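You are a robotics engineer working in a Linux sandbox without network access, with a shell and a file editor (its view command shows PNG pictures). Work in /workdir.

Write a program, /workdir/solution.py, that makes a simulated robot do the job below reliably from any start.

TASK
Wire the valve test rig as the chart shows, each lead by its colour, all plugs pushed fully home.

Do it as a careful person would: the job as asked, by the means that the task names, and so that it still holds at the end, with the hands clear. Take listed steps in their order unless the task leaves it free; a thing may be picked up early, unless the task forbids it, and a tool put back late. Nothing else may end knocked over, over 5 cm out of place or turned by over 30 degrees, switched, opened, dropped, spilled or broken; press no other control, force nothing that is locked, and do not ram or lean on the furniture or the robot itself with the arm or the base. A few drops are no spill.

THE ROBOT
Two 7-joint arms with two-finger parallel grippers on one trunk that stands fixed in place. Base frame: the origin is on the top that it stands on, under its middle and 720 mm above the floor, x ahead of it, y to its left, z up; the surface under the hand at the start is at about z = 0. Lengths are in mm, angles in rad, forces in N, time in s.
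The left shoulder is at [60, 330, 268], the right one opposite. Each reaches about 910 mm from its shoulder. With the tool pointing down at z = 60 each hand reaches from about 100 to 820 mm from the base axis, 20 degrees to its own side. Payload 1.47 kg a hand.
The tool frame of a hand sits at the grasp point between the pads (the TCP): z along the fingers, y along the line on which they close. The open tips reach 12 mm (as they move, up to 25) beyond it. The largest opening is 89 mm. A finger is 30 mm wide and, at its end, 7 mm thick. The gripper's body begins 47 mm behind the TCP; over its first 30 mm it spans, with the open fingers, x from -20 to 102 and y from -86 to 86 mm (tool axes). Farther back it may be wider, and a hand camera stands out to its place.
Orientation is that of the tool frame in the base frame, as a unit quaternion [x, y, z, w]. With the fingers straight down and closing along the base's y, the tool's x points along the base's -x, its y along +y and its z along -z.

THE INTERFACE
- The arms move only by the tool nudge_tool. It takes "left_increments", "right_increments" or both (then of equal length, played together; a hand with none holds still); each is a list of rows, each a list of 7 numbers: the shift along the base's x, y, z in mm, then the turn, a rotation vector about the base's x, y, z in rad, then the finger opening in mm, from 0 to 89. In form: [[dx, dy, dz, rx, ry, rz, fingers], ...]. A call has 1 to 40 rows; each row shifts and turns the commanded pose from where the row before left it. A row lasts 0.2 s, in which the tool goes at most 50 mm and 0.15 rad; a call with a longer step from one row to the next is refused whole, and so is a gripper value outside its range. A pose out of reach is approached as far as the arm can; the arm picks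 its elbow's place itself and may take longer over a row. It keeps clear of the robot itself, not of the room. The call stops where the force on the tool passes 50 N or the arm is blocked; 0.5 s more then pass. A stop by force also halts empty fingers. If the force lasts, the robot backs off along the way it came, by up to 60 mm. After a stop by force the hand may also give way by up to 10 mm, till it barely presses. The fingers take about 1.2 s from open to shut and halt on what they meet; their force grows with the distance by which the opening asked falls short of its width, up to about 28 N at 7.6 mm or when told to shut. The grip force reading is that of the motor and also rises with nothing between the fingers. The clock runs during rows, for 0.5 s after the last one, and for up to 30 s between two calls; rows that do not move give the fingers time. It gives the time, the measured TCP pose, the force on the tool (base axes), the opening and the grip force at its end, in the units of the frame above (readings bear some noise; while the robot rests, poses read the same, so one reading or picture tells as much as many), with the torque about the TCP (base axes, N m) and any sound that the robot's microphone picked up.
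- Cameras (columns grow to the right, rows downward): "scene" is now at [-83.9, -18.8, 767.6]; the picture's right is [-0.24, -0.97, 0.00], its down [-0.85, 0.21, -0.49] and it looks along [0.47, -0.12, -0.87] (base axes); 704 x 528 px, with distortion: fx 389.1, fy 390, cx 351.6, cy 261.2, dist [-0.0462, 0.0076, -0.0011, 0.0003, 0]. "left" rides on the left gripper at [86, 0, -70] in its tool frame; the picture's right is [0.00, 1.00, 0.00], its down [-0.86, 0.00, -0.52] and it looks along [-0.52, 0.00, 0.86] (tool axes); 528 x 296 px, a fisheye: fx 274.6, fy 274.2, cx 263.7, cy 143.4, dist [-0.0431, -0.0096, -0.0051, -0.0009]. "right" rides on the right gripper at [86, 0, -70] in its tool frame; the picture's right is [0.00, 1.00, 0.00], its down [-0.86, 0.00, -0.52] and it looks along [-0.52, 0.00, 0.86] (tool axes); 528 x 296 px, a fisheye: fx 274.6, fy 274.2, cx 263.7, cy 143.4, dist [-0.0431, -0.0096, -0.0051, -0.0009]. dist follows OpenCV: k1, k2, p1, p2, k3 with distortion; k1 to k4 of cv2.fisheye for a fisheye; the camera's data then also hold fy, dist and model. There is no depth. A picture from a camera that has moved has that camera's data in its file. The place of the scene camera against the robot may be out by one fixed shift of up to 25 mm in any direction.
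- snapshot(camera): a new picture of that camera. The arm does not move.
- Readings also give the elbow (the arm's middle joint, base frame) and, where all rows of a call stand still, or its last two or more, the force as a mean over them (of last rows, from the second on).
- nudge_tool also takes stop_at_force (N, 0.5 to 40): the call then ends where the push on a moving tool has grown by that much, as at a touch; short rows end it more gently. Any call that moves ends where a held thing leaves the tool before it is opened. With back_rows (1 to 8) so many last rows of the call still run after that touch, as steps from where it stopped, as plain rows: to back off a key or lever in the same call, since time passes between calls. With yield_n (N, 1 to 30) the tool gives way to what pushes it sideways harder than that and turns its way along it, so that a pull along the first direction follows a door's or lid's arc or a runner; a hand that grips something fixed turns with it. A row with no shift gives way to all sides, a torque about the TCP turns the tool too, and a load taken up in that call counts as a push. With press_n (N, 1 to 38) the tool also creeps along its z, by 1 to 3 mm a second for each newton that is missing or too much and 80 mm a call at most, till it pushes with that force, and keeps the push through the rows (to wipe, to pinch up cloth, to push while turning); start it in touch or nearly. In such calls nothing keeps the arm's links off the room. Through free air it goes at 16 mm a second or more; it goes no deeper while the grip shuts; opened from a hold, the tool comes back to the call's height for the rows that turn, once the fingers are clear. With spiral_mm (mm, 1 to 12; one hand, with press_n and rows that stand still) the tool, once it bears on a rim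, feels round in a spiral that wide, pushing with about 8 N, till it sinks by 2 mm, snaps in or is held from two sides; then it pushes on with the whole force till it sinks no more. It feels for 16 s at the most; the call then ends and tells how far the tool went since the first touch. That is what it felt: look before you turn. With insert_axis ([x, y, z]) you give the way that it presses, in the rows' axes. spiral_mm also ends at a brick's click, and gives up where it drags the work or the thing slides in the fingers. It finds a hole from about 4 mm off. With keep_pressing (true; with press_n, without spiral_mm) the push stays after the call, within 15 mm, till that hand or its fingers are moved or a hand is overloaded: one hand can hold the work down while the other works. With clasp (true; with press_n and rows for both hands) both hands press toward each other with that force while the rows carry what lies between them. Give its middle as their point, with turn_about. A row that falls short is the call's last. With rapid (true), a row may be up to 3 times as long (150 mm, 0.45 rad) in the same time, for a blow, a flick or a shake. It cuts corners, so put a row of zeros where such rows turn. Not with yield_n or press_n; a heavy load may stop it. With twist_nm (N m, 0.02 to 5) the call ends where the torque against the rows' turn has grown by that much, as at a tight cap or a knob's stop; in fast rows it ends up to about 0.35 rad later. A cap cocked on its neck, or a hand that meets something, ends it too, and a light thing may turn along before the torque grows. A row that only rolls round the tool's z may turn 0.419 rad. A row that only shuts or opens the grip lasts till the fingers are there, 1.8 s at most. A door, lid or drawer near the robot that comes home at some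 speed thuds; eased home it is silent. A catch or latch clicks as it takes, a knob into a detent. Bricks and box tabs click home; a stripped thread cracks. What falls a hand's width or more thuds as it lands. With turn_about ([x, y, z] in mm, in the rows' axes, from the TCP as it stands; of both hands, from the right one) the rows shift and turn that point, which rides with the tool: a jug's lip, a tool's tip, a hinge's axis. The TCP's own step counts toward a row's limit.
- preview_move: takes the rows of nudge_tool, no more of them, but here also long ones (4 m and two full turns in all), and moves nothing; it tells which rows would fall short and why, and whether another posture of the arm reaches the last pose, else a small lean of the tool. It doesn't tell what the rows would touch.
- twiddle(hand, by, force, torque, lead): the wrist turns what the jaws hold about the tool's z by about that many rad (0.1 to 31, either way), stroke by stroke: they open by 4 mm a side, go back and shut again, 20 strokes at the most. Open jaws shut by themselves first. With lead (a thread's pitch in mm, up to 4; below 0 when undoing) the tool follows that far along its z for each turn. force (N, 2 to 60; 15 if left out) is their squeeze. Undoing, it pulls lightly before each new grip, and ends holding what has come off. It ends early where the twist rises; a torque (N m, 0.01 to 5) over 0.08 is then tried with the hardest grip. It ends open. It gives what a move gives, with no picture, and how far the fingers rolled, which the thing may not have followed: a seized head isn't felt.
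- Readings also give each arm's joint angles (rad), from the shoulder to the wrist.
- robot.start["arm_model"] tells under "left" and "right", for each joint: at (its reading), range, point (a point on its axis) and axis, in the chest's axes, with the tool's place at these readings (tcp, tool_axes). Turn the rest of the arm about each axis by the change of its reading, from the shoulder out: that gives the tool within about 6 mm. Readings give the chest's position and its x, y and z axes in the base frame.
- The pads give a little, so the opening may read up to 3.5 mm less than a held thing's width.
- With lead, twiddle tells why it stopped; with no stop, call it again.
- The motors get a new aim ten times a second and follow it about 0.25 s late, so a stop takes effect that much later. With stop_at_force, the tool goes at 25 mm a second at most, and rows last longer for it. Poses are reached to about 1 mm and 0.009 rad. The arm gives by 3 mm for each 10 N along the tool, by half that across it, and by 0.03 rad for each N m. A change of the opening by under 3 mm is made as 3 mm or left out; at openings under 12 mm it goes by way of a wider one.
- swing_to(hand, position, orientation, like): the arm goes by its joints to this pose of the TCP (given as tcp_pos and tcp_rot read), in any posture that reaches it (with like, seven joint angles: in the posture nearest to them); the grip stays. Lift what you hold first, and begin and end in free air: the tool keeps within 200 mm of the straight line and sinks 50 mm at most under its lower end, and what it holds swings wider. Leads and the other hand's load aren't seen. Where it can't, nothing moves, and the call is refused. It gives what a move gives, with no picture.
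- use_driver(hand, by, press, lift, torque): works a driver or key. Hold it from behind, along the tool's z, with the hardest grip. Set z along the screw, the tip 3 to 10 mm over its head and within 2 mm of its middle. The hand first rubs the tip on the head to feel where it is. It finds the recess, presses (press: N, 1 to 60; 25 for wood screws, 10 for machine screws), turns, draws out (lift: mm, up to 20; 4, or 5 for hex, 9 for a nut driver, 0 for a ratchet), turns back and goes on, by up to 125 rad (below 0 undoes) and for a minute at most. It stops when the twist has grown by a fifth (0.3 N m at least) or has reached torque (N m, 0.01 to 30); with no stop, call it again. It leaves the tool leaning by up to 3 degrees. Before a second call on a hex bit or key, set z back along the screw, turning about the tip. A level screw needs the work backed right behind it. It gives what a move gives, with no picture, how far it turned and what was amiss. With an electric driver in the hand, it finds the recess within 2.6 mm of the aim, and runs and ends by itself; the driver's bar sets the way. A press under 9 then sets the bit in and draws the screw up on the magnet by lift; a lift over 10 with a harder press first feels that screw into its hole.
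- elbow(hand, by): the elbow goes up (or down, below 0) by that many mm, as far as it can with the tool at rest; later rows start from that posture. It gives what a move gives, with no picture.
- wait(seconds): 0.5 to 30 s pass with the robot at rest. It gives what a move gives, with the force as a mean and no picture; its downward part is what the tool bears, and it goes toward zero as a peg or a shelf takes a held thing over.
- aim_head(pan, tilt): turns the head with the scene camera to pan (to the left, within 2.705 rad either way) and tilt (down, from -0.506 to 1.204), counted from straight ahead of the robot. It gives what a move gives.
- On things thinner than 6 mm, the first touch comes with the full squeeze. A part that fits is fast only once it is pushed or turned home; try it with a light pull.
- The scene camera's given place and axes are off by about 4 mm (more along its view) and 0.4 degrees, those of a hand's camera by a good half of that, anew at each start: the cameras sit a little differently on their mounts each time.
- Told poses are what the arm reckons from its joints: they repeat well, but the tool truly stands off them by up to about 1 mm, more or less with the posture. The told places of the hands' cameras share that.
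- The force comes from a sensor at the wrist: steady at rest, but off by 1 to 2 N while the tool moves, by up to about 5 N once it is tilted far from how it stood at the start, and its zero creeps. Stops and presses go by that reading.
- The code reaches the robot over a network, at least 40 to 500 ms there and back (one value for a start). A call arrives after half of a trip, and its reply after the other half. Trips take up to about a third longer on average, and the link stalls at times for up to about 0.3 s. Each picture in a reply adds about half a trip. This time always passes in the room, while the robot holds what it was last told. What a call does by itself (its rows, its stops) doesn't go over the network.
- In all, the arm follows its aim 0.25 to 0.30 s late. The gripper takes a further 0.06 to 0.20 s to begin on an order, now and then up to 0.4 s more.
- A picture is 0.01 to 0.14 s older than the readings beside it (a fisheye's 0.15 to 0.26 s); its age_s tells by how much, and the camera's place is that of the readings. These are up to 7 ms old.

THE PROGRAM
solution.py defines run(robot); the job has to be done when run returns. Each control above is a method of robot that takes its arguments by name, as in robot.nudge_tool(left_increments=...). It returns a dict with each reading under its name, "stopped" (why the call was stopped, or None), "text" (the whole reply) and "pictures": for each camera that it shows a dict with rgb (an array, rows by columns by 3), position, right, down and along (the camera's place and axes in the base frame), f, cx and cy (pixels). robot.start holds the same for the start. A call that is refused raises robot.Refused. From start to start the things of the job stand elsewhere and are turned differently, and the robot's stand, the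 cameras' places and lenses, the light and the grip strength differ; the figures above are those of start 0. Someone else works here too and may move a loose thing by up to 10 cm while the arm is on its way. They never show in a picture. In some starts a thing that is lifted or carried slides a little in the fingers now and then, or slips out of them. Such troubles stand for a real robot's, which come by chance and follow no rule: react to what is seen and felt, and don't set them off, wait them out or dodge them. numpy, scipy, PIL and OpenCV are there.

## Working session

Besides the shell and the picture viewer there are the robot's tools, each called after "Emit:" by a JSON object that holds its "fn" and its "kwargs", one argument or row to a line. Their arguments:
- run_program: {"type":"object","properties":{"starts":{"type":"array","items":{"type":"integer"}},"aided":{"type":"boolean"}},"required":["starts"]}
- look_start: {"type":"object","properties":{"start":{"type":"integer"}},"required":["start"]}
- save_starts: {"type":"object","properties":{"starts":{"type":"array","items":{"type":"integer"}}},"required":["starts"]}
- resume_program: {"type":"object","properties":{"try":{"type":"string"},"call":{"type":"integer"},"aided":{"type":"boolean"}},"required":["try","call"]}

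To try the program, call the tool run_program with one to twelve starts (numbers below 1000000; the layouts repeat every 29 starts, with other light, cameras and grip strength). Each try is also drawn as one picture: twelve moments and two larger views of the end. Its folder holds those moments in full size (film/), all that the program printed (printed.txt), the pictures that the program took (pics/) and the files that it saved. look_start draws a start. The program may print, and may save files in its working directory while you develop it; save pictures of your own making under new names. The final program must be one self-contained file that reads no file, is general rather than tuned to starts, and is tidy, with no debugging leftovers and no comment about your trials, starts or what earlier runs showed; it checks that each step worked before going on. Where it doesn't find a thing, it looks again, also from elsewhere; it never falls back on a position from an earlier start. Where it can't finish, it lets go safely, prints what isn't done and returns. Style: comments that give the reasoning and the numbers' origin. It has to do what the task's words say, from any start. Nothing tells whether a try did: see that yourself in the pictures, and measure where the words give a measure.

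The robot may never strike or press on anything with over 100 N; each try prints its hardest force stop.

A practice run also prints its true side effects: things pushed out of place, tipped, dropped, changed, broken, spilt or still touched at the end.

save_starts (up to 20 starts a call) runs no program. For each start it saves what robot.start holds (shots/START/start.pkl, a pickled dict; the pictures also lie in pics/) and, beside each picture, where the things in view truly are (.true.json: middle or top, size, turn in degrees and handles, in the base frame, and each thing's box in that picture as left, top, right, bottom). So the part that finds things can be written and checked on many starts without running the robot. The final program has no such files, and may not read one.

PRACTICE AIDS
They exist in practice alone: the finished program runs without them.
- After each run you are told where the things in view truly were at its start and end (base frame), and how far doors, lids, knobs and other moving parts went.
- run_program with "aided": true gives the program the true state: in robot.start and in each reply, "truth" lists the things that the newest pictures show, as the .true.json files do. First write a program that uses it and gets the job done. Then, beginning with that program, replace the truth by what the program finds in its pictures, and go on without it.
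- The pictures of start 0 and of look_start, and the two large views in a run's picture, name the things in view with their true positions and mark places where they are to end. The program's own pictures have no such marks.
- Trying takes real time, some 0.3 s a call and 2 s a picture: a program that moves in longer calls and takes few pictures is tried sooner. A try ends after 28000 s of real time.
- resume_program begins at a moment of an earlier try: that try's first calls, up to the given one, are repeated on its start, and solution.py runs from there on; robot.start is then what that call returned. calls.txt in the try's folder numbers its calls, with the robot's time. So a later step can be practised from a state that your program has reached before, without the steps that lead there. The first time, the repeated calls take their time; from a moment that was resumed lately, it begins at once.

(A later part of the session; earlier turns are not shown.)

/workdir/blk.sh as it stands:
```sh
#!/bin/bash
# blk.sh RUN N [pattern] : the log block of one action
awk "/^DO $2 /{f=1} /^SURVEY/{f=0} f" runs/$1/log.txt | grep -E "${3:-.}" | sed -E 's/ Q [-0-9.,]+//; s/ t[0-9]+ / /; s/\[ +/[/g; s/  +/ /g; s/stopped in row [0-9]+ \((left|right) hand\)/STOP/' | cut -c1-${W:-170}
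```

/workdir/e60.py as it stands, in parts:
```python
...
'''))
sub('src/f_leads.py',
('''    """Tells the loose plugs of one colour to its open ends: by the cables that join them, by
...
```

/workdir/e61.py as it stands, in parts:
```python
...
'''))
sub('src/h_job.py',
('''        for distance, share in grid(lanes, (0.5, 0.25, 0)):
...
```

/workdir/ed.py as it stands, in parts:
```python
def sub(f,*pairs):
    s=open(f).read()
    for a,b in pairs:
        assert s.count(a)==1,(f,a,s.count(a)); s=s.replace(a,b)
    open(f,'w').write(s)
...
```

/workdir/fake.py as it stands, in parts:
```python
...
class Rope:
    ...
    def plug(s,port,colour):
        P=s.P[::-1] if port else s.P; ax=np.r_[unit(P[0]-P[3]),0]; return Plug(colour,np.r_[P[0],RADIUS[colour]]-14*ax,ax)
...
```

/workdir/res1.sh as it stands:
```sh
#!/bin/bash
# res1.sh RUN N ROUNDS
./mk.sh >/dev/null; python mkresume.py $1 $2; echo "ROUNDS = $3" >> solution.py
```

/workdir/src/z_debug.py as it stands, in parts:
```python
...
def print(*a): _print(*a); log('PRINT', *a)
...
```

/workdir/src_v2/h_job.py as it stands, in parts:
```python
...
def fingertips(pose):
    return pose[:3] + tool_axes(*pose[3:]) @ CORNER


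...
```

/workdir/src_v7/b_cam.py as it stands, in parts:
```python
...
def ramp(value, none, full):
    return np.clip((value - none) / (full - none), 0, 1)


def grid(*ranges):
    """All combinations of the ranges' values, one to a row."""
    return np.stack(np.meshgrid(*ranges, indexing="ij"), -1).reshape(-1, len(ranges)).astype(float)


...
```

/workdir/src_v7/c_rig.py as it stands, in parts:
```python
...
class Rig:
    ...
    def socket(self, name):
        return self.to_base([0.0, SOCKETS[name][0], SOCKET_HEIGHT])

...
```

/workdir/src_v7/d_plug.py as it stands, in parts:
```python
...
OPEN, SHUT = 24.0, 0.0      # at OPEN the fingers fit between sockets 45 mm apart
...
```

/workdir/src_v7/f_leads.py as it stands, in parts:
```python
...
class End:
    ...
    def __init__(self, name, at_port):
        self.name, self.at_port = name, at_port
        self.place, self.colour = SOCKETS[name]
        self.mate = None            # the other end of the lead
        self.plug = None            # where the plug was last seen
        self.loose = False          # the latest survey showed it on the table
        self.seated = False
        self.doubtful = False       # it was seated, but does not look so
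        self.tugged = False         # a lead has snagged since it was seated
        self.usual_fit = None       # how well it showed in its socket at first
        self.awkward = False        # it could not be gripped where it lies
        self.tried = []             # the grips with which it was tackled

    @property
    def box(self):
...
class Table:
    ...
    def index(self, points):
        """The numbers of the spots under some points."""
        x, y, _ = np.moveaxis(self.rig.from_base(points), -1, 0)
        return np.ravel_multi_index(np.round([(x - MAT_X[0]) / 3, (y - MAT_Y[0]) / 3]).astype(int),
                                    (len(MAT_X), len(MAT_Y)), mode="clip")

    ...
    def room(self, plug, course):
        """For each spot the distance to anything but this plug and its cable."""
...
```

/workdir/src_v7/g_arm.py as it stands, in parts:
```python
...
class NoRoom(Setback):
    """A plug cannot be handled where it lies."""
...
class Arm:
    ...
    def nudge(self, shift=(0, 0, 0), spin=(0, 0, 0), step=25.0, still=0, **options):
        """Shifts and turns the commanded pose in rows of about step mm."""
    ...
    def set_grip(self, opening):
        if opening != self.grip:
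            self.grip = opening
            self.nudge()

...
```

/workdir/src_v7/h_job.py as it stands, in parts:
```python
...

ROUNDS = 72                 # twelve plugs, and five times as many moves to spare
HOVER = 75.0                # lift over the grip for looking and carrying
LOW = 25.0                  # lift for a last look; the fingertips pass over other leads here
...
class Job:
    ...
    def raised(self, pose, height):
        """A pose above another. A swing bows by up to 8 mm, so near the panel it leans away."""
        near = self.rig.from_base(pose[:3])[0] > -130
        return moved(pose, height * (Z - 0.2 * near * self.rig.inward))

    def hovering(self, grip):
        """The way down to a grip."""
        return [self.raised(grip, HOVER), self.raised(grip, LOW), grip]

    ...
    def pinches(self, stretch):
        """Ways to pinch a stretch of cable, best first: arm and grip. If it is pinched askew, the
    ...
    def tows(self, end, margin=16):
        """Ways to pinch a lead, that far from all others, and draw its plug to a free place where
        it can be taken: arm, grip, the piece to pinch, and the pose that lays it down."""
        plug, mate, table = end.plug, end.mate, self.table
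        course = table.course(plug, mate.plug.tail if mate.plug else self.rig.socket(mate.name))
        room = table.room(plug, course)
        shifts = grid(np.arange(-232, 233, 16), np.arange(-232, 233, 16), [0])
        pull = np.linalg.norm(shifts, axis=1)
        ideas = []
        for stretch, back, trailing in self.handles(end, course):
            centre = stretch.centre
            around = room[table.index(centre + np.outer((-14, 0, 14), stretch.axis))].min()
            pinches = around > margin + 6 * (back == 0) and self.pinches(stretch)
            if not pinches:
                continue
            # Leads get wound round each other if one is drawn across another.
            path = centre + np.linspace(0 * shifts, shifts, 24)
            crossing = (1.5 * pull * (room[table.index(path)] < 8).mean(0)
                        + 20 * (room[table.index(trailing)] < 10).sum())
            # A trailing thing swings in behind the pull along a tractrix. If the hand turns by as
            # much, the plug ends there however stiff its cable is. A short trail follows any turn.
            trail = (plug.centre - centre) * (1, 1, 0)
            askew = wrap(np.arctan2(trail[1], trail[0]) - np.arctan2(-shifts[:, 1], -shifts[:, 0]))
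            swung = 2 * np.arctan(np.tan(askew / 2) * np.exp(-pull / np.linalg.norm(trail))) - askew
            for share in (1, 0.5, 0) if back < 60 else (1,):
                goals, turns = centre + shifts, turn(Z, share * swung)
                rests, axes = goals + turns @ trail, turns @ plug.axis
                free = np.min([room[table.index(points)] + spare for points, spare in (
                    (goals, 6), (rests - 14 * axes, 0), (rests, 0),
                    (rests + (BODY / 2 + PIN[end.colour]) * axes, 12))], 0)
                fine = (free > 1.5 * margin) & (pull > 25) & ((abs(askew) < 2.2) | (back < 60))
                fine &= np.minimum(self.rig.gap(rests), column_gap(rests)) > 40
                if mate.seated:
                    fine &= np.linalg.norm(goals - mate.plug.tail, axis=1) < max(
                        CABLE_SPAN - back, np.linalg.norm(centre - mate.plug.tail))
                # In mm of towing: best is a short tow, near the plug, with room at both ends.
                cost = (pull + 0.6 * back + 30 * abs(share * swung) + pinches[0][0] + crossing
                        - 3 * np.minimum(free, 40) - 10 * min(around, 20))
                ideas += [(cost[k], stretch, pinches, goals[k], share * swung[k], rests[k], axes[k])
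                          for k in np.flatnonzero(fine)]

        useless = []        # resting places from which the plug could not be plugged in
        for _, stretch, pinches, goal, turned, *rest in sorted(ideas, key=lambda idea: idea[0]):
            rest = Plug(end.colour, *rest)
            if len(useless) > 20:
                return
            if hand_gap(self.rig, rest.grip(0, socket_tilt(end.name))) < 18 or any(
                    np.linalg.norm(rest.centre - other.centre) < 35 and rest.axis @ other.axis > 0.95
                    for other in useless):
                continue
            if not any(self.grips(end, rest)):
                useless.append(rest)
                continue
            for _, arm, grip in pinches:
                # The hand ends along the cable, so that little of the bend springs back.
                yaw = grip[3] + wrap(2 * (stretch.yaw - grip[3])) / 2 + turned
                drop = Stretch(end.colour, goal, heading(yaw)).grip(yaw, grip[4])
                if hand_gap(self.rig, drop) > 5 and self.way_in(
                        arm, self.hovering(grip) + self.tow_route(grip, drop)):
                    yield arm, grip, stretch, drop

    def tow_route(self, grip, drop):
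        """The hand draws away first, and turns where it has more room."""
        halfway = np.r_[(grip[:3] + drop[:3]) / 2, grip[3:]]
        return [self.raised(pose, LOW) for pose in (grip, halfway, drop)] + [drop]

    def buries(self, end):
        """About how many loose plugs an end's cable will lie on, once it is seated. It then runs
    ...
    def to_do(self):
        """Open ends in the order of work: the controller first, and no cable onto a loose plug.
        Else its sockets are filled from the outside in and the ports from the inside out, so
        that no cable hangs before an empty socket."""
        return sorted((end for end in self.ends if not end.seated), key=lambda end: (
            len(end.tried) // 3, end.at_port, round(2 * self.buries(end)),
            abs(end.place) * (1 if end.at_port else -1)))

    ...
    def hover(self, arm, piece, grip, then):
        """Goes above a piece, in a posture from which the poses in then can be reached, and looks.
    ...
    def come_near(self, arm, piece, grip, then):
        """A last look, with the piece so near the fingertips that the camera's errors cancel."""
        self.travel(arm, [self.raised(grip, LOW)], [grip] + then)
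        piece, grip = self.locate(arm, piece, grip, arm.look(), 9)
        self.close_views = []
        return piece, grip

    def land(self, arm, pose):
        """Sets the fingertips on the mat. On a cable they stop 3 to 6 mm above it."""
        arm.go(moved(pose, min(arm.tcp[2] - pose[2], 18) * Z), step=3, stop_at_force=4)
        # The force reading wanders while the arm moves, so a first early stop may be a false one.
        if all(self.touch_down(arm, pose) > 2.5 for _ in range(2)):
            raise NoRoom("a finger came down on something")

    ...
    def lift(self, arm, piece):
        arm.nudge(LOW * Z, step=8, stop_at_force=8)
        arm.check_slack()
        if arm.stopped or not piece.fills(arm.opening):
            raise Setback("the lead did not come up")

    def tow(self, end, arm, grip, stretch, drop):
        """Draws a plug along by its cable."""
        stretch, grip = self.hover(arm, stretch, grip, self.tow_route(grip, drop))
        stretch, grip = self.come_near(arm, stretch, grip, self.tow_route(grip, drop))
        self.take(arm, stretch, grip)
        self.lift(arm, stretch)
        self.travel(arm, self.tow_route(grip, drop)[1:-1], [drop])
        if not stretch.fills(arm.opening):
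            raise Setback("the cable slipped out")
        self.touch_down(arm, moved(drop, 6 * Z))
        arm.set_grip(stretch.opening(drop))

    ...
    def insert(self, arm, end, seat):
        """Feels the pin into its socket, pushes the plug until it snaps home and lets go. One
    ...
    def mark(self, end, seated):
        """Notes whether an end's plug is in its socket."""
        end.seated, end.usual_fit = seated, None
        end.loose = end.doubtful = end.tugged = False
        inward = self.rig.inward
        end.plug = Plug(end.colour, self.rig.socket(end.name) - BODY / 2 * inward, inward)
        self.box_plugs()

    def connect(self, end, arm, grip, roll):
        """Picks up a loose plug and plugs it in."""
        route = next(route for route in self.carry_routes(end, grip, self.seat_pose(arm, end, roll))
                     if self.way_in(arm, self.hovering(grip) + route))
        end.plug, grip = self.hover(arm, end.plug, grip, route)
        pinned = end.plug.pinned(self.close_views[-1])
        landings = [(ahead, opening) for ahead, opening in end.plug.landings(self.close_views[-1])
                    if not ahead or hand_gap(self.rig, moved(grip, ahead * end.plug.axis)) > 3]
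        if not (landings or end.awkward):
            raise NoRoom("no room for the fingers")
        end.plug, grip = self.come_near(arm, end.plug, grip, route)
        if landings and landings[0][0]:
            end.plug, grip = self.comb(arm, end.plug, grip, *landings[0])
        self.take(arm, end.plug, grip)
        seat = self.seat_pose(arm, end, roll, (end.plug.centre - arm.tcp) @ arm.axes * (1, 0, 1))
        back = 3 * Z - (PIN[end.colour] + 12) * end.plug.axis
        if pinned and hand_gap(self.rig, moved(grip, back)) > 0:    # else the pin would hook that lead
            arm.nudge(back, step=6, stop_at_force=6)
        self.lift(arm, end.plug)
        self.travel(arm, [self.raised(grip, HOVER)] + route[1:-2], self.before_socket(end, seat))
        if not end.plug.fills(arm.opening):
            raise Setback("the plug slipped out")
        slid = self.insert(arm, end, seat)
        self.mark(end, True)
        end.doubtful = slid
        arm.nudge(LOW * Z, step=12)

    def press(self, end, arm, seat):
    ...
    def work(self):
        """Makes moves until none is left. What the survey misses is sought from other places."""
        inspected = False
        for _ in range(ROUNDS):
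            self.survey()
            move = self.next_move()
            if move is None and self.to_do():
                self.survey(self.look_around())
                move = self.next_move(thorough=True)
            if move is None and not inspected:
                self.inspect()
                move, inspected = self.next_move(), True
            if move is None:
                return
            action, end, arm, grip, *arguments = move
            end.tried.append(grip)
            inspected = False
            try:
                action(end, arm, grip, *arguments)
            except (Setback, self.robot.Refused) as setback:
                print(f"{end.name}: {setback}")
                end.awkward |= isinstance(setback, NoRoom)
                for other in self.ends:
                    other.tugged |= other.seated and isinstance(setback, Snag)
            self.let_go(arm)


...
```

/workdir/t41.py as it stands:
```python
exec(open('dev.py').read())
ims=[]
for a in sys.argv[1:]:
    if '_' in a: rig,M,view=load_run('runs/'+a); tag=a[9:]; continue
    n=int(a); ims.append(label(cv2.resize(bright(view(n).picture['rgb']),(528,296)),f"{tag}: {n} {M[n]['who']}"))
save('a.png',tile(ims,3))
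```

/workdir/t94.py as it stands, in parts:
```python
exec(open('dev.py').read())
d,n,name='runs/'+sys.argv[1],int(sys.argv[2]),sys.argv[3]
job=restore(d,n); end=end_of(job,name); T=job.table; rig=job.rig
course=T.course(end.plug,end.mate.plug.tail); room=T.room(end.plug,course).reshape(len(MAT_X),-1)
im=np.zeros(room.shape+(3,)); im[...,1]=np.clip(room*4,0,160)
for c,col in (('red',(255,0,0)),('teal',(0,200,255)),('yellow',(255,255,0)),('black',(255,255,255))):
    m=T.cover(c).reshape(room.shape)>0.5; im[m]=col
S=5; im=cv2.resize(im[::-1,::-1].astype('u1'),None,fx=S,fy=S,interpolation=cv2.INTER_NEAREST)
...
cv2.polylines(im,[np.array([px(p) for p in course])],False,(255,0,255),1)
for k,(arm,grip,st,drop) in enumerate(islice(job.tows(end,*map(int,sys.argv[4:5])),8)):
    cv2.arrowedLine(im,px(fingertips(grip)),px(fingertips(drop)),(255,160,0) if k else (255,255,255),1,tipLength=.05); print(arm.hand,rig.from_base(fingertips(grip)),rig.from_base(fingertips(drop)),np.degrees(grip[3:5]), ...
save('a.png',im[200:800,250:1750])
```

```bash
cd /workdir && for n in 481 900; do W=150 ./blk.sh 043_start167 $n "DO|take|lift|insert|PRINT|snap|comb" | sed -E 's/ op .*//' ; done; grep -E "(hover|come_near|comb)<.* snap" runs/043_start167/log.txt | awk '{printf "%s %s; ", $1,$2}'
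```

```text
DO 481 connect right VALVE B DRIVE socket [424.2 -265.1 40. ] aim [0.8 0.1 0.2] [-136.4 -247.1 27.8 -112.1 14. 0. ]
487 hover<connect snap right
490 come_near<connect snap right
491 land<take r nudge stop [-0.5 -2.7 -6.5] -> [286.3 -291.7 46.2] [-112.8 -0. -13.9] F [0. 0.4 -1.3] M [-8 1 2]
493 take<connect r nudge [0. 0. 0.] -> [286.7 -291.4 28.4] [-112.9 0.2 -14.5] F [-0.7 0.1 -0.3] M [2 1 3]
494 lift<connect r nudge stop [0. 0. 25.] -> [286.3 -291.8 53.2] [-112.9 0.2 -14.5] F [-0.1 0.2 -1.3] M [-6 -1 2]
505 insert<connect r nudge [0.2 0.3 -34.1] -> [354.3 -264.9 60.5] [-0. -0.3 -13.9] F [-0.1 0.1 -1. ] M [-2 -8 2]
506 insert<connect r nudge stop [9.3 -0. 0.2] -> [363.4 -264.6 61. ] [0. 0.1 -13.9] F [-0.1 0.5 -1.3] M [-5 -4 0]
507 insert<connect r nudge [2.7 -0.3 -0.3] -> [366.3 -264.5 60.7] [-0.1 0.1 -14.4] F [-0.5 0.4 -1.2] M [-2 -10 1]
508 push<insert r nudge [5. -0. 0.] -> [371.3 -264.7 60.4] [-0.1 0. -13.9] F [-0.3 0.4 -1. ] M [-3 -5 1]
509 push<insert r nudge [2.7 -0. 0.1] -> [373.7 -264.4 60.3] [-0.1 0. -13.8] F [-0.1 0.4 -1.5] M [-4 -3 0]
510 push<insert r nudge [2.7 -0. -0.1] -> [376.7 -265. 60.1] [-0.1 0.1 -14.4] F [-0.5 0.2 -0.9] M [-1 -8 1]
511 push<insert r nudge [2.7 -0.1 0.1] -> [377.1 -264.6 59.7] [-0. -0.1 -13.6] F [-6.8 -0.1 0.4] M [-4 -3 -1]
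512 push<insert r nudge [2.7 -0.2 0.5] -> [376.9 -264.8 59.3] [0.3 -0.2 -13.6] F [-10.5 1.2 1.2] M [1 4 5]
513 push<insert r nudge [2.7 0.2 0.7] -> [377. -264.4 59.2] [-0.1 -0.5 -13.4] F [-16.1 0.2 3. ] M [3 15 2]
514 push<insert r nudge [2.7 -0.1 1.3] -> [377. -264.6 59.2] [0.1 -0.1 -13.4] F [-20.3 -0.1 2. ] M [-1 29 -1]
515 push<insert r nudge [2.7 -0.2 1. ] -> [377. -264.6 59.1] [-0.1 0. -13.4] F [-22.9 0.3 1.8] M [-5 41 -1]
516 push<insert r nudge [2.7 -0. 0.9] -> [377.1 -264.8 59.4] [0.1 -0. -13.1] F [-28.4 1.7 3.5] M [1 44 6]
517 push<insert r nudge [-1.3 0.4 -0.7] -> [375.8 -264.7 57.2] [-0.1 0. -16.2] F [-27.8 -0.6 1.5] M [-7 45 -2]
518 push<insert r nudge [-0.9 -0.3 -1.3] -> [375. -264.6 55.1] [-0.2 0.2 -18.9] F [-27.5 -0.8 1. ] M [-9 43 -7]
519 push<insert r nudge [-0.7 -0.4 -1.5] -> [373.9 -264.8 53.1] [0.1 0.1 -21.9] F [-28.7 -1.5 2.3] M [-6 36 -5]
520 push<insert r nudge [0.3 -0.6 4.6] -> [376. -265.4 57.1] [0.3 -0.1 -17.1] F [-21.2 1.9 -5.3] M [-5 68 6]
521 push<insert r nudge [3.8 0.4 1.7] -> [377.6 -265.1 60. ] [0.3 -0. -13.6] F [-27.5 1.5 -1.3] M [4 62 6]
522 push<insert r nudge [0.9 0.3 2. ] -> [378.7 -264.7 62.2] [-0.3 0. -11.5] F [-26.6 2.5 -0.4] M [6 70 10]
523 push<insert r nudge [-0.5 0.6 -1.8] -> [378. -264.8 60.7] [-0.1 -0.1 -13.8] F [-29.5 -0.7 2.1] M [-2 63 -2]
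524 push<insert r nudge [2.7 -0.3 1. ] -> [378.2 -264.6 61.1] [-0.2 -0.1 -13.7] F [-32.3 0. 1.1] M [4 77 2]
525 push<insert r nudge [2.7 -0.1 0.7] -> [379.2 -264.9 62. ] [-0. -0.1 -13.7] F [-35.7 1.1 4.5] M [4 76 6]
526 push<insert r nudge [-20.7 -0.2 -7.9] -> [379. -265.3 61.9] [0.1 0.1 -14.3] F [-0.4 -0.1 -1.2] M [1 1 1]
527 insert<connect r nudge [-24.4 0.4 -1.2] -> [354.8 -265. 60.7] [-0.3 0. -13.7] F [0.3 -0.3 -1. ] M [-1 -4 4]
528 insert<connect r nudge [0. 0. 35.] -> [354.8 -264.9 95.1] [-0.5 0.1 -13.7] F [-0.1 -0.1 -1.6] M [2 -4 1]
PRINT VALVE B DRIVE: the plug did not go into its socket
547 scene_view<survey snap scene
549 survey<work snap left
551 survey<work snap right
DO 900 connect right VALVE B DRIVE socket [424.2 -265.1 40. ] aim [2. 0.5 -0.4] [-138. -256.6 27.8 -99.3 14. 0. ]
906 hover<connect snap right
909 come_near<connect snap right
910 land<take r nudge stop [1.7 -4.2 -6.7] -> [284.5 -314.9 46. ] [-102. -0.1 -14. ] F [-0.5 -0.4 -1.3] M [3 -7 4]
912 take<connect r nudge [0. 0. 0.] -> [284.7 -314.4 28.4] [-101.8 0.1 -14. ] F [-0.1 -0.7 -1.1] M [5 -8 4]
913 lift<connect r nudge stop [0. 0. 25.] -> [284.1 -314.6 52.8] [-101.8 0.1 -14. ] F [-0.5 -0.6 -1.3] M [7 -8 3]
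923 insert<connect r nudge [0.4 0.1 -34.2] -> [354.9 -264.7 60.2] [0.2 0.1 -14.1] F [-0.3 -0.4 -0.6] M [7 -7 5]
924 insert<connect r nudge stop [9.9 0.1 -0.2] -> [365.2 -264.6 60. ] [-0.2 0.1 -14.1] F [-0.3 -0.3 -1.1] M [7 -10 4]
925 insert<connect r nudge [2.1 -0. -0. ] -> [367.6 -264.5 59.6] [-0.2 0.1 -14.1] F [-0.6 -0.5 -1.2] M [9 -12 5]
926 push<insert r nudge [5. -0. 0.] -> [372.1 -264.2 59.4] [0.3 -0.4 -14.1] F [-0.7 -0.4 -1.2] M [7 -14 4]
927 push<insert r nudge [2.7 0. 0. ] -> [375.4 -264.5 59.4] [-0.3 0.2 -13.6] F [-0.4 -0.6 -1.2] M [9 -7 6]
928 push<insert r nudge [2.7 -0. 0. ] -> [378.4 -264.5 59.7] [0.2 0.1 -14.1] F [-0.6 -0.4 -1.2] M [7 -12 5]
929 push<insert r nudge [2.7 0. 0. ] -> [380.3 -264.3 59.5] [0.2 0.1 -14.1] F [-0.7 -0.3 -1.3] M [6 -13 6]
930 push<insert r nudge [2.7 0.1 -0. ] -> [383.5 -264.3 60. ] [-0.3 -0.4 -14.1] F [-0.9 -0.5 -1.2] M [10 -16 5]
931 push<insert r nudge [2.7 -0. 0. ] -> [386.4 -264.7 59.9] [-0.3 0.2 -13.6] F [-0.8 -0.5 -1.1] M [10 -15 5]
932 push<insert r nudge [2.7 -0. 0. ] -> [389. -264.4 59.6] [0.2 0.1 -14.1] F [-0.7 -0.3 -1.3] M [7 -13 4]
933 push<insert r nudge [2.7 0.1 -0. ] -> [390.6 -264.2 59.5] [0.2 0.1 -14.1] F [-0.8 -0.6 -1. ] M [10 -16 5]
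934 push<insert r nudge [2.7 -0. 0.1] -> [391.9 -264.5 59.2] [-0.3 0. -13.6] F [-4.3 -0.7 -0.3] M [6 -3 4]
935 push<insert r nudge [2.7 -0.1 0.3] -> [392.1 -264.2 58.7] [-0.1 -0.2 -13.6] F [-9. -0.5 0.1] M [9 12 3]
936 push<insert r nudge [2.7 -0. 0.4] -> [392.3 -264. 58.4] [-0.3 -0.3 -13.2] F [-15.5 -0.8 3. ] M [6 15 3]
937 push<insert r nudge [2.7 -0.1 1.3] -> [392.2 -264.4 58.2] [0.2 -0.1 -13.4] F [-17.2 0.1 0.7] M [9 27 5]
938 push<insert r nudge [2.7 0.2 0.6] -> [392.2 -264.5 58.2] [0.3 -0. -13.6] F [-24.4 -1. 4.7] M [8 32 3]
939 push<insert r nudge [2.7 -0.2 1.8] -> [392.6 -264.6 58.8] [0.1 0.1 -13.3] F [-27.7 -0.5 4.8] M [10 44 5]
940 push<insert r nudge [-0.9 -0. 0.4] -> [394.6 -264.2 60.7] [-0.3 -0.2 -16.4] F [-24. -1.3 5.4] M [5 37 3]
941 push<insert r nudge [0.9 -0.2 0.6] -> [394. -264.6 60.3] [0. 0.2 -19. ] F [-24.6 -1. 4.9] M [7 37 4]
942 push<insert r nudge [0.6 -0.2 0.4] -> [393.6 -264.3 59.3] [0.2 -0. -21.7] F [-27.7 -1.4 7.2] M [3 38 3]
943 push<insert r nudge [1.4 -0.3 4.8] -> [399.7 -264.5 65.6] [-0.2 0.1 -17.8] F [-15.7 1.1 -0.5] M [13 41 10]
944 push<insert r nudge [4.3 0.5 1.8] -> [402.6 -264.6 67.8] [0.1 -0. -14.3] F [-20.6 0.9 0.4] M [21 28 10]
945 push<insert r nudge [-11.3 0.2 -4.1] -> [402.5 -264.4 68.4] [0.1 -0. -14.1] F [-1. -0.5 -1.1] M [7 -14 7]
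946 insert<connect r nudge [-46.7 -0.2 -8.4] -> [355.9 -265. 59.5] [0.1 -0. -13.7] F [-0.6 -0.4 -1.1] M [6 -13 5]
947 insert<connect r nudge [0. 0. 35.] -> [355.7 -264.4 95.1] [0.2 -0.1 -13.7] F [-0.5 -0.9 -1.2] M [13 -11 5]
PRINT VALVE B DRIVE: the plug did not go into its socket
965 scene_view<survey snap scene
967 survey<work snap left
969 survey<work snap right
46 hover<tow; 49 come_near<tow; 77 hover<connect; 94 hover<tow; 97 come_near<tow; 125 hover<connect; 128 come_near<connect; 178 hover<connect; 181 come_near<connect; 237 hover<connect; 240 come_near<connect; 286 hover<connect; 289 come_near<connect; 349 hover<connect; 352 come_near<connect; 377 hover<tow; 380 come_near<tow; 409 hover<connect; 412 come_near<connect; 419 comb<connect; 487 hover<connect; 490 come_near<connect; 557 hover<connect; 573 hover<connect; 576 come_near<connect; 669 hover<connect; 672 come_near<connect; 724 hover<connect; 727 come_near<connect; 773 hover<connect; 776 come_near<connect; 842 hover<tow; 857 hover<connect; 860 come_near<connect; 906 hover<connect; 909 come_near<connect; 975 hover<connect; 978 come_near<connect; 1025 hover<connect; 1028 come_near<connect; 
```

```bash
cd /workdir && python t41.py 043_start167 487 490 557 842 906 909 1025 1028 043_start196 676 679 | tail -2; grep -E "(hover|come_near|comb)<.* snap" runs/043_start196/log.txt | awk '{printf "%s %s; ", $1,$2}'
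```

```text
46 hover<tow; 49 come_near<tow; 83 hover<connect; 86 come_near<connect; 138 hover<connect; 141 come_near<connect; 196 hover<connect; 199 come_near<connect; 245 hover<connect; 248 come_near<connect; 292 hover<connect; 295 come_near<connect; 343 hover<connect; 346 come_near<connect; 407 hover<connect; 410 come_near<connect; 480 hover<connect; 483 come_near<connect; 509 hover<tow; 512 come_near<tow; 541 hover<connect; 544 come_near<connect; 551 comb<connect; 616 hover<connect; 619 come_near<connect; 675 hover<connect; 678 come_near<connect; 760 hover<connect; 763 come_near<connect; 810 hover<connect; 813 come_near<connect; 899 hover<tow; 955 hover<tow; 1014 hover<tow; 1073 hover<tow; 1130 hover<tow; 1187 hover<tow; Traceback (most recent call last):
  File "/workdir/t41.py", line 5, in <module>
    n=int(a); ims.append(label(cv2.resize(bright(view(n).picture['rgb']),(528,296)),f"{tag}: {n} {M[n]['who']}"))
                                                 ~~~~^^^
  File "<string>", line 25, in view
KeyError: 676
```

```bash
cd /workdir && python t41.py 043_start167 487 490 842 906 909 1025 1028 043_start196 675 678
```

```text
(no output)
```

View /workdir/v/a.png

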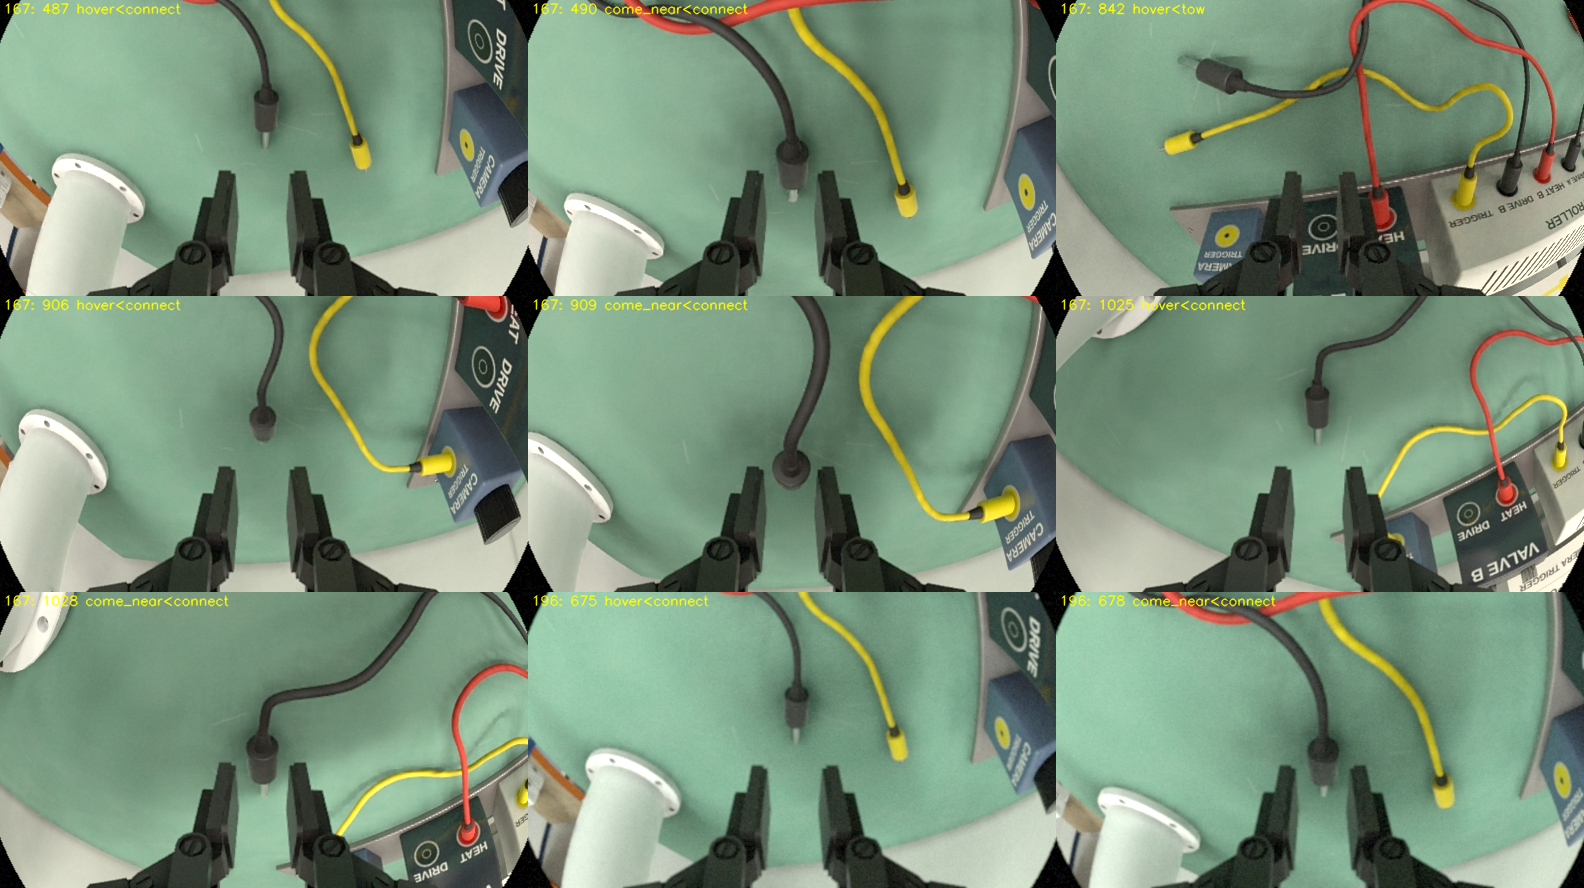

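```bash
cd /workdir && cat ed.py && cat > e100.py <<'EOF'
from ed import *
sub('src/f_leads.py',
('''        self.tried = []             # the grips with which it was tackled
''','''        self.tried = []             # the grips with which it was tackled
        self.setbacks = 0           # how many of those have failed in a row
'''))
sub('src/h_job.py',
('''ROUNDS = 72                 # twelve plugs, and five times as many moves to spare
HOVER = 75.0 ''','''ROUNDS = 84                 # twelve plugs, and six times as many moves to spare
HIGH = 100.0                # lift at which a towed plug swings out from under a hanging lead
HOVER = 75.0 '''),
('''        it can be taken: arm, grip, the piece to pinch, and the pose that lays it down."""''',
 '''        it can be taken: arm, grip, the piece to pinch, the pose that lays it down, and the lift."""'''),
('''        shifts = grid(np.arange(-232, 233, 16), np.arange(-232, 233, 16), [0])
''','''        hanging = np.zeros(len(room), bool)     # a lead takes up to 150 mm to droop to the mat
        for other in self.ends:
            if other.seated and other is not mate:
                hanging |= (room < 8) & (np.linalg.norm(table.spots - other.plug.tail, axis=1) < 150)
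        shifts = grid(np.arange(-232, 233, 16), np.arange(-232, 233, 16), [0])
'''),
('''            path = centre + np.linspace(0 * shifts, shifts, 24)
            crossing = (1.5 * pull * (room[table.index(path)] < 8).mean(0)
                        + 20 * (room[table.index(trailing)] < 10).sum())
''','''            path = table.index(centre + np.linspace(0 * shifts, shifts, 24))
            crossing = 1.5 * pull * (room[path] < 8).mean(0) + 20 * (room[table.index(trailing)] < 10).sum()
            lifts = np.where(hanging[path].any(0), HIGH, LOW)
            stale = sum(ramp(np.linalg.norm(fingertips(old) - centre), 35, 10)
                        for old in end.tried[len(end.tried) - end.setbacks:])
'''),
('''                # In mm of towing: best is a short tow, near the plug, with room at both ends.
                cost = (pull + 0.6 * back + 30 * abs(share * swung) + pinches[0][0] + crossing
                        - 3 * np.minimum(free, 40) - 10 * min(around, 20))
                ideas += [(cost[k], stretch, pinches, goals[k], share * swung[k], rests[k], axes[k])
                          for k in np.flatnonzero(fine)]
''','''                # In mm of towing: best is a short tow, near the plug, with room at both ends, and
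                # not from where the last ones failed.
                cost = (pull + 0.6 * back + 30 * abs(share * swung) + pinches[0][0] + crossing
                        - 3 * np.minimum(free, 40) - 10 * min(around, 20) + 40 * stale)
                ideas += [(cost[k], stretch, pinches, goals[k], share * swung[k], lifts[k], rests[k],
                           axes[k]) for k in np.flatnonzero(fine)]
'''),
('''        for _, stretch, pinches, goal, turned, *rest in''','''        for _, stretch, pinches, goal, turned, lift, *rest in'''),
('''self.hovering(grip) + self.tow_route(grip, drop)):
                    yield arm, grip, stretch, drop

    def tow_route(self, grip, drop):
        """The hand draws away first, and turns where it has more room."""
        halfway = np.r_[(grip[:3] + drop[:3]) / 2, grip[3:]]
        return [self.raised(pose, LOW) for pose in (grip, halfway, drop)] + [drop]
''','''self.hovering(grip) + self.tow_route(grip, drop, lift)):
                    yield arm, grip, stretch, drop, lift

    def tow_route(self, grip, drop, lift):
        """The hand draws away first, and turns where it has more room."""
        halfway = np.r_[(grip[:3] + drop[:3]) / 2, grip[3:]]
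        way = [self.raised(pose, lift) for pose in (grip, halfway, drop)]
        if lift > LOW:
            way = [self.raised(grip, LOW), *way, self.raised(drop, LOW)]
        return way + [drop]
'''),
('''        that no cable hangs before an empty socket."""
        return sorted((end for end in self.ends if not end.seated), key=lambda end: (
            len(end.tried) // 3, end.at_port, round(2 * self.buries(end)),
''','''        that no cable hangs before an empty socket. One that keeps failing waits for the others."""
        return sorted((end for end in self.ends if not end.seated), key=lambda end: (
            len(end.tried) // 8, end.at_port, end.setbacks // 2, round(2 * self.buries(end)),
'''),
('''    def tow(self, end, arm, grip, stretch, drop):
        """Draws a plug along by its cable."""
        stretch, grip = self.hover(arm, stretch, grip, self.tow_route(grip, drop))
        stretch, grip = self.come_near(arm, stretch, grip, self.tow_route(grip, drop))
''','''    def tow(self, end, arm, grip, stretch, drop, lift):
        """Draws a plug along by its cable."""
        stretch, grip = self.hover(arm, stretch, grip, self.tow_route(grip, drop, lift))
        stretch, grip = self.come_near(arm, stretch, grip, self.tow_route(grip, drop, lift))
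'''),
('''self.tow_route(grip, drop)[1:-1]''','''self.tow_route(grip, drop, lift)[1:-1]'''),
('''raise NoRoom("a finger came down on something")''','''raise NoRoom("the fingers did not get down to the mat")'''),
('''        slid = self.insert(arm, end, seat)
        self.mark(end, True)
        end.doubtful = slid
        arm.nudge(LOW * Z, step=12)
''','''        snaps, unsure = arm.snaps, True
        try:
            unsure = self.insert(arm, end, seat)
        finally:    # after a setback too, a plug that has snapped or was let go may be in its socket
            if arm.snaps > snaps or not arm.loaded:
                self.mark(end, True)
                end.doubtful = unsure
                arm.set_grip(OPEN)
        arm.nudge(LOW * Z, step=12)
'''),
('''                action(end, arm, grip, *arguments)
            except (Setback, self.robot.Refused) as setback:
                print(f"{end.name}: {setback}")
''','''                action(end, arm, grip, *arguments)
                end.setbacks = 0
            except (Setback, self.robot.Refused) as setback:
                print(f"{end.name}: {setback}")
                end.setbacks += 1
'''))
EOF
python e100.py && awk 'length>104{print FILENAME": "FNR}' src/[a-w]_*.py; grep -n "def ramp" -A4 src/*.py; cat fake.py | head -80
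```

```text
def sub(f,*pairs):
    s=open(f).read()
    for a,b in pairs:
        assert s.count(a)==1,(f,a,s.count(a)); s=s.replace(a,b)
    open(f,'w').write(s)
def between(f,a,b):
    s=open(f).read(); i=s.index(a); return s[i:s.index(b,i)]
src/h_job.py: 326
src/b_cam.py:14:def ramp(value, none, full):
src/b_cam.py-15-    return np.clip((value - none) / (full - none), 0, 1)
src/b_cam.py-16-
src/b_cam.py-17-
src/b_cam.py-18-def grid(*ranges):
# kinematic stand-in with elastic ropes, for checking the planning logic
import os; os.environ['OMP_NUM_THREADS']=os.environ['OPENBLAS_NUM_THREADS']='1'
exec(open('dev.py').read())
LAY=pickle.load(open('layouts.pkl','rb'))
TRUE=pickle.load(open('leads29.pkl','rb'))
STIFF=float(os.environ.get('STIFF',500))
class Rope:
    """nodes 10 mm apart from plug front to plug front; 4 rigid links at each end"""
    def __init__(s,P):
        s.P=P[:,:2].copy(); d=np.diff(s.P,axis=0); s.L=np.linalg.norm(d,axis=1); s.k0=np.diff(np.unwrap(np.arctan2(d[:,1],d[:,0]))); s.n=len(P)
        s.kb=np.full(s.n-2,STIFF); s.kb[:4]=s.kb[-4:]=1e6; s.mu=np.ones(s.n); s.mu[:3]=s.mu[-3:]=5; s.fix={}
    def solve(s,fix,air=0):
        """fix: link -> (first node place, angle)"""
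        fix={**s.fix,**fix}; P0=s.P.copy(); d=np.diff(P0,axis=0); x=np.r_[P0[0],np.unwrap(np.arctan2(d[:,1],d[:,0]))]; n=s.n; T=np.tril(np.ones((n,n-1)),-1); D=np.diff(np.eye(n+1)[2:],axis=0)
        mu=s.mu.copy()
        for k in fix: mu[abs(np.arange(n)-k)*10<(60 if k in s.fix else air)]*=0.05
        for it in range(14):
            a=x[2:]; P=x[:2]+T@(s.L[:,None]*np.c_[np.cos(a),np.sin(a)])
            Jx=np.c_[np.ones(n),np.zeros(n),T*(-s.L*np.sin(a))]; Jy=np.c_[np.zeros(n),np.ones(n),T*(s.L*np.cos(a))]
            r=P-P0; w=mu/np.maximum(np.linalg.norm(r,axis=1),0.3 if it else 5)
            H=D.T@(s.kb[:,None]*10*D)+Jx.T@(w[:,None]*Jx)+Jy.T@(w[:,None]*Jy); g=D.T@(s.kb*10*(np.diff(a)-s.k0))+Jx.T@(w*r[:,0])+Jy.T@(w*r[:,1])
            for k,(p,ang) in fix.items():
                H+=100*(np.outer(Jx[k],Jx[k])+np.outer(Jy[k],Jy[k])); g+=100*(Jx[k]*(P[k,0]-p[0])+Jy[k]*(P[k,1]-p[1])); H[k+2,k+2]+=1e6; g[k+2]+=1e6*wrap(a[k]-ang)
            st=np.linalg.solve(H+1e-3*np.eye(n+1),g); x=x-st*min(1,0.3/max(abs(st[2:]).max(),1e-9))
        a=x[2:]; s.P=x[:2]+T@(s.L[:,None]*np.c_[np.cos(a),np.sin(a)])
    def plug(s,port,colour):
        P=s.P[::-1] if port else s.P; ax=np.r_[unit(P[0]-P[3]),0]; return Plug(colour,np.r_[P[0],RADIUS[colour]]-14*ax,ax)
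    def dense(s): return np.c_[np.linspace(s.P[:-1],s.P[1:],5).reshape(-1,2),np.full(5*(s.n-1),3)]
class Fake:
    class Refused(Exception): pass
    def __init__(s,start): s.start=start; s.r=dict(start); s.held=None; s.calls=0
    def pose(s,h):
        y,r,t=Rotation.from_matrix(Rotation.from_quat(s.r[h+'_tcp_rot']).as_matrix()*(-1,1,-1)).as_euler('ZXY'); return np.r_[s.r[h+'_tcp_pos'],y,-t,r]
    def set(s,h,p,R,q):
        old=s.pose(h); s.r.update({h+'_tcp_pos':p,h+'_tcp_rot':Rotation.from_matrix(R).as_quat(),h+'_joint angles':q}); new=s.pose(h); new[3]=old[3]+wrap(new[3]-old[3]); s.calls+=1
        if s.held and s.held[0]==h:
            _,rope,k,off,ang=s.held
            for t in np.linspace(0,1,int(max(np.linalg.norm((new-old)[:2])/15,abs(new-old)[3]/.15))+2)[1:]:
                p=old+t*(new-old); f=fingertips(p); rope.solve({k:((f+turn(Z,p[3])@off)[:2],p[3]+ang)},air=1.2*f[2]+30*(f[2]>5))
        return dict(s.r)
    def swing_to(s,hand,position,orientation,like): return s.set(hand,vec(*position),Rotation.from_quat(orientation).as_matrix(),vec(*like))
    def nudge_tool(s,**kw):
        h='left' if 'left_increments' in kw else 'right'; rows=np.array(kw[h+'_increments']); d=rows.sum(0); g=rows[-1,6]; job=s.job
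        p=vec(*s.r[h+'_tcp_pos'])+d[:3]; R=Rotation.from_rotvec(d[3:6]).as_matrix()@Rotation.from_quat(s.r[h+'_tcp_rot']).as_matrix(); p[2]-=min((p+R@CORNER)[2],0); q=vec(*s.r[h+'_joint angles'])
        if abs(d[:6]).max()>0:
            Q=postures(h,p,R,0.02); c=np.abs(Q-q).sum(1)
            if len(Q) and c.min()<2.5: q=Q[c.argmin()]
            else: job.story.append('!unreachable')
        s.set(h,p,R,q)
        if g>0:
            s.r[h+'_opening']=g
            if s.held and s.held[0]==h:
                rope=s.held[1]; s.held=None; e=job.cur
                if job.act=='connect' and s.r[h+'_tcp_pos'][2]>45: k=rope.n-2 if e.at_port else 0; a=job.rig.socket(e.name)[:2]; rope.fix[k]=(a-(rope.L[-1],0),0) if e.at_port else (a,np.pi)
                rope.solve({})
        elif not s.held:
            e=job.cur; rope=job.ropes[e]; P=s.pose(h); f=fingertips(P); k=np.linalg.norm(rope.P[:-1]-(f+(10 if P[4]<.3 else 0)*heading(P[3]))[:2],axis=1).argmin(); d=rope.P[k+1]-rope.P[k]
            a=np.arctan2(d[1],d[0])-P[3]; s.held=(h,rope,k,np.r_[rope.P[k]-f[:2],0]@turn(Z,P[3]),np.pi*np.round(a/np.pi)); s.r[h+'_opening']=2*RADIUS[e.colour] if job.act=='connect' or job.body else 3
        return dict(s.r)
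def make(seed):
    rnd=np.random.RandomState(seed); x,y,_=LAY[seed%29]; rig=Rig(x,y)
    rb=Fake(pickle.load(open(f'shots/{seed%29}/start.pkl','rb'))); job=Job(rb); job.rig=rig; rb.job=job
    rows={'HEAT A':(-55,235),'LIGHT':(-125,240),'DRIVE A':(-225,220),'TRIGGER':(-70,-240),'DRIVE B':(-145,-250),'HEAT B':(-205,-215)}
    job.ropes={}
    for e in job.ends:
        if e.at_port: continue
        while True:
            c=vec(*rows[e.name])+rnd.uniform(-1,1,2)*(40,55); a=np.sign(c[1])*np.pi/2+rnd.uniform(-.28,.28); true=seed<58 and e.name in TRUE[seed%29]
            if true: p0,p1=TRUE[seed%29][e.name]; c=(p0+p1)/2; a=np.arctan2(*(p1-p0)[::-1])
            s=np.linspace(-156,156,35); u=vec(np.cos(a),np.sin(a)); w=vec(-u[1],u[0])
            p=c+s[:,None]*u+(rnd.choice([-1,1])*16*np.sin(s/156*2*np.pi)*np.cos(s/156*np.pi/2))[:,None]*w
            p=np.vstack([p[0]-np.arange(4,0,-1)[:,None]*9.5*u,p,p[-1]+np.arange(1,5)[:,None]*9.5*u]); P=rig.to_base(np.c_[p,0*p[:,0]+3])
            if true or rig.gap(P).min()>14 and min(np.linalg.norm((P-shoulder(h))[:,:2],axis=1).min() for h in HANDS)>85 and abs(p[:,1]).max()<540: break
        job.ropes[e]=job.ropes[e.mate]=Rope(P)
    return job
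plug_of=lambda job,e:job.ropes[e].plug(e.at_port,e.colour)
Arm.look=lambda a:a.robot.job
def _push(job,arm,seat,pin): arm.go(seat); return pin,True
Job.push=_push; Job.inspect=lambda j:None
Plug.find_again=lambda p,job,reach:plug_of(job,job.cur)
```

```bash
cd /workdir && cat > e101.py <<'EOF'
from ed import *
sub('src/h_job.py',
('''            crossing = 1.5 * pull * (room[path] < 8).mean(0) + 20 * (room[table.index(trailing)] < 10).sum()
''','''            crossing = (1.5 * pull * (room[path] < 8).mean(0)
                        + 20 * (room[table.index(trailing)] < 10).sum())
'''))
sub('t94.py',('(arm,grip,st,drop)','(arm,grip,st,drop,lift)'),('np.degrees(drop[3]))','np.degrees(drop[3]),lift)'))
EOF
python e101.py; python t94.py 043_start181 791 "HEAT A"; cat mkresume.py; ./res1.sh 043_start181 791 4; tail -c 300 solution.py
```

```text
left [-61.06 132.63   0.  ] [-164.35  172.38    0.  ] [68.3  32.09] 85.4876227155145 100.0
right [-61.06 132.63   0.  ] [-164.35  172.38    0.  ] [68.3  32.09] 85.4876227155145 100.0
left [-61.99 136.74   0.  ] [-163.95  177.47    0.  ] [-42.95  32.09] -94.51237728448548 100.0
right [-61.99 136.74   0.  ] [-163.95  177.47    0.  ] [-42.95  32.09] -94.51237728448548 100.0
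left [-61.06 132.63   0.  ] [-180.35  172.37    0.  ] [68.3  32.09] 85.4876227155145 100.0
right [-61.06 132.63   0.  ] [-180.35  172.37    0.  ] [68.3  32.09] 85.4876227155145 100.0
left [-61.99 136.74   0.  ] [-179.95  177.45    0.  ] [-42.95  32.09] -94.51237728448548 100.0
right [-61.99 136.74   0.  ] [-179.95  177.45    0.  ] [-42.95  32.09] -94.51237728448548 100.0
import pickle,sys
st=pickle.load(open(f'runs/{sys.argv[1]}/meta.pkl','rb'))['states'][int(sys.argv[2])]
open('solution.py','a').write(f"\nRESUME = {pickle.dumps(st)!r}\n")
\x88hjhrhs\x89hth\x04hwC\x04\x9f\xfd\x08?\x94\x86\x94R\x94h|hrh}]\x94h\x19h\x1bK\x00\x85\x94h\x1d\x87\x94R\x94(K\x01K\x06\x85\x94h#\x89C0\x96\xac#9\x97Cs@\x96\xeb:\x8ds\x96z\xc0e\x01M\x17^ ;@\x0e\x9d\x05\x93s\xbe\xf5\xbf\x87D\xe7J\x18W\xc6?\x00\x00\x00\x00\x00\x00\x00\x00\x94t\x94baueu.'
ROUNDS = 4
```

Emit:
{"fn": "resume_program", "kwargs": {
  "try": "043_start181",
  "call": 791
}}

```text
start 181: the program ran to its end; ended at 1075 s after 100 calls; force stops 0; side effects: none; picture: runs/044_start181/film.png
truly, at the start (base frame, mm): black lead middle [247.0, -372.0, 3.0]; black plug middle [225.0, -184.0, 8.0], turned 16.0 degrees; black plug middle [268.0, -559.0, 8.0], turned 49.0 degrees; black lead middle [117.0, 74.0, 3.0]; black plug middle [99.0, -113.0, 8.0], turned 159.0 degrees; black plug middle [133.0, 262.0, 8.0], turned 166.0 degrees; red lead middle [327.0, 49.0, 3.0]; red plug middle [319.0, -129.0, 7.0], turned 172.0 degrees; red plug middle [333.0, 227.0, 7.0], turned 163.0 degrees; red lead middle [196.0, -249.0, 3.0]; red plug middle [213.0, -72.0, 7.0], turned 48.0 degrees; red plug middle [178.0, -427.0, 7.0], turned 35.0 degrees; teal lead middle [196.0, 25.0, 3.0]; teal plug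 middle [141.0, -148.0, 7.0], turned 0.0 degrees; teal plug middle [250.0, 197.0, 7.0], turned 157.0 degrees; yellow lead middle [286.0, -267.0, 3.0]
truly, at the end (base frame, mm): black lead middle [270.0, -294.0, 23.0]; black plug middle [369.0, -205.0, 40.0], turned -87.0 degrees; black plug middle [369.0, -365.0, 40.0], turned -91.0 degrees; black lead middle [276.0, -8.0, 28.0]; black plug middle [369.0, -115.0, 40.0], turned -94.0 degrees; black plug middle [369.0, 90.0, 40.0], turned -89.0 degrees; red lead middle [268.0, 50.0, 28.0]; red plug middle [226.0, -29.0, 15.0], turned 20.0 degrees; red plug middle [359.0, 45.0, 40.0], turned -130.0 degrees; red lead middle [269.0, -248.0, 26.0]; red plug middle [359.0, -160.0, 40.0], turned -87.0 degrees; red plug middle [359.0, -320.0, 40.0], turned -97.0 degrees; teal lead middle [288.0, 55.0, 27.0]; teal plug middle [361.0, -70.0, 40.0], turned -94.0 degrees; teal plug middle [361.0, 177.0, 40.0], turned -88.0 degrees; yellow lead middle [295.0, -341.0, 28.0]
HEAT A: the lead is not where it was seen
HEAT A: the lead is not where it was seen
HEAT A: the lead is not where it was seen
Not known to be home: HEAT A
```

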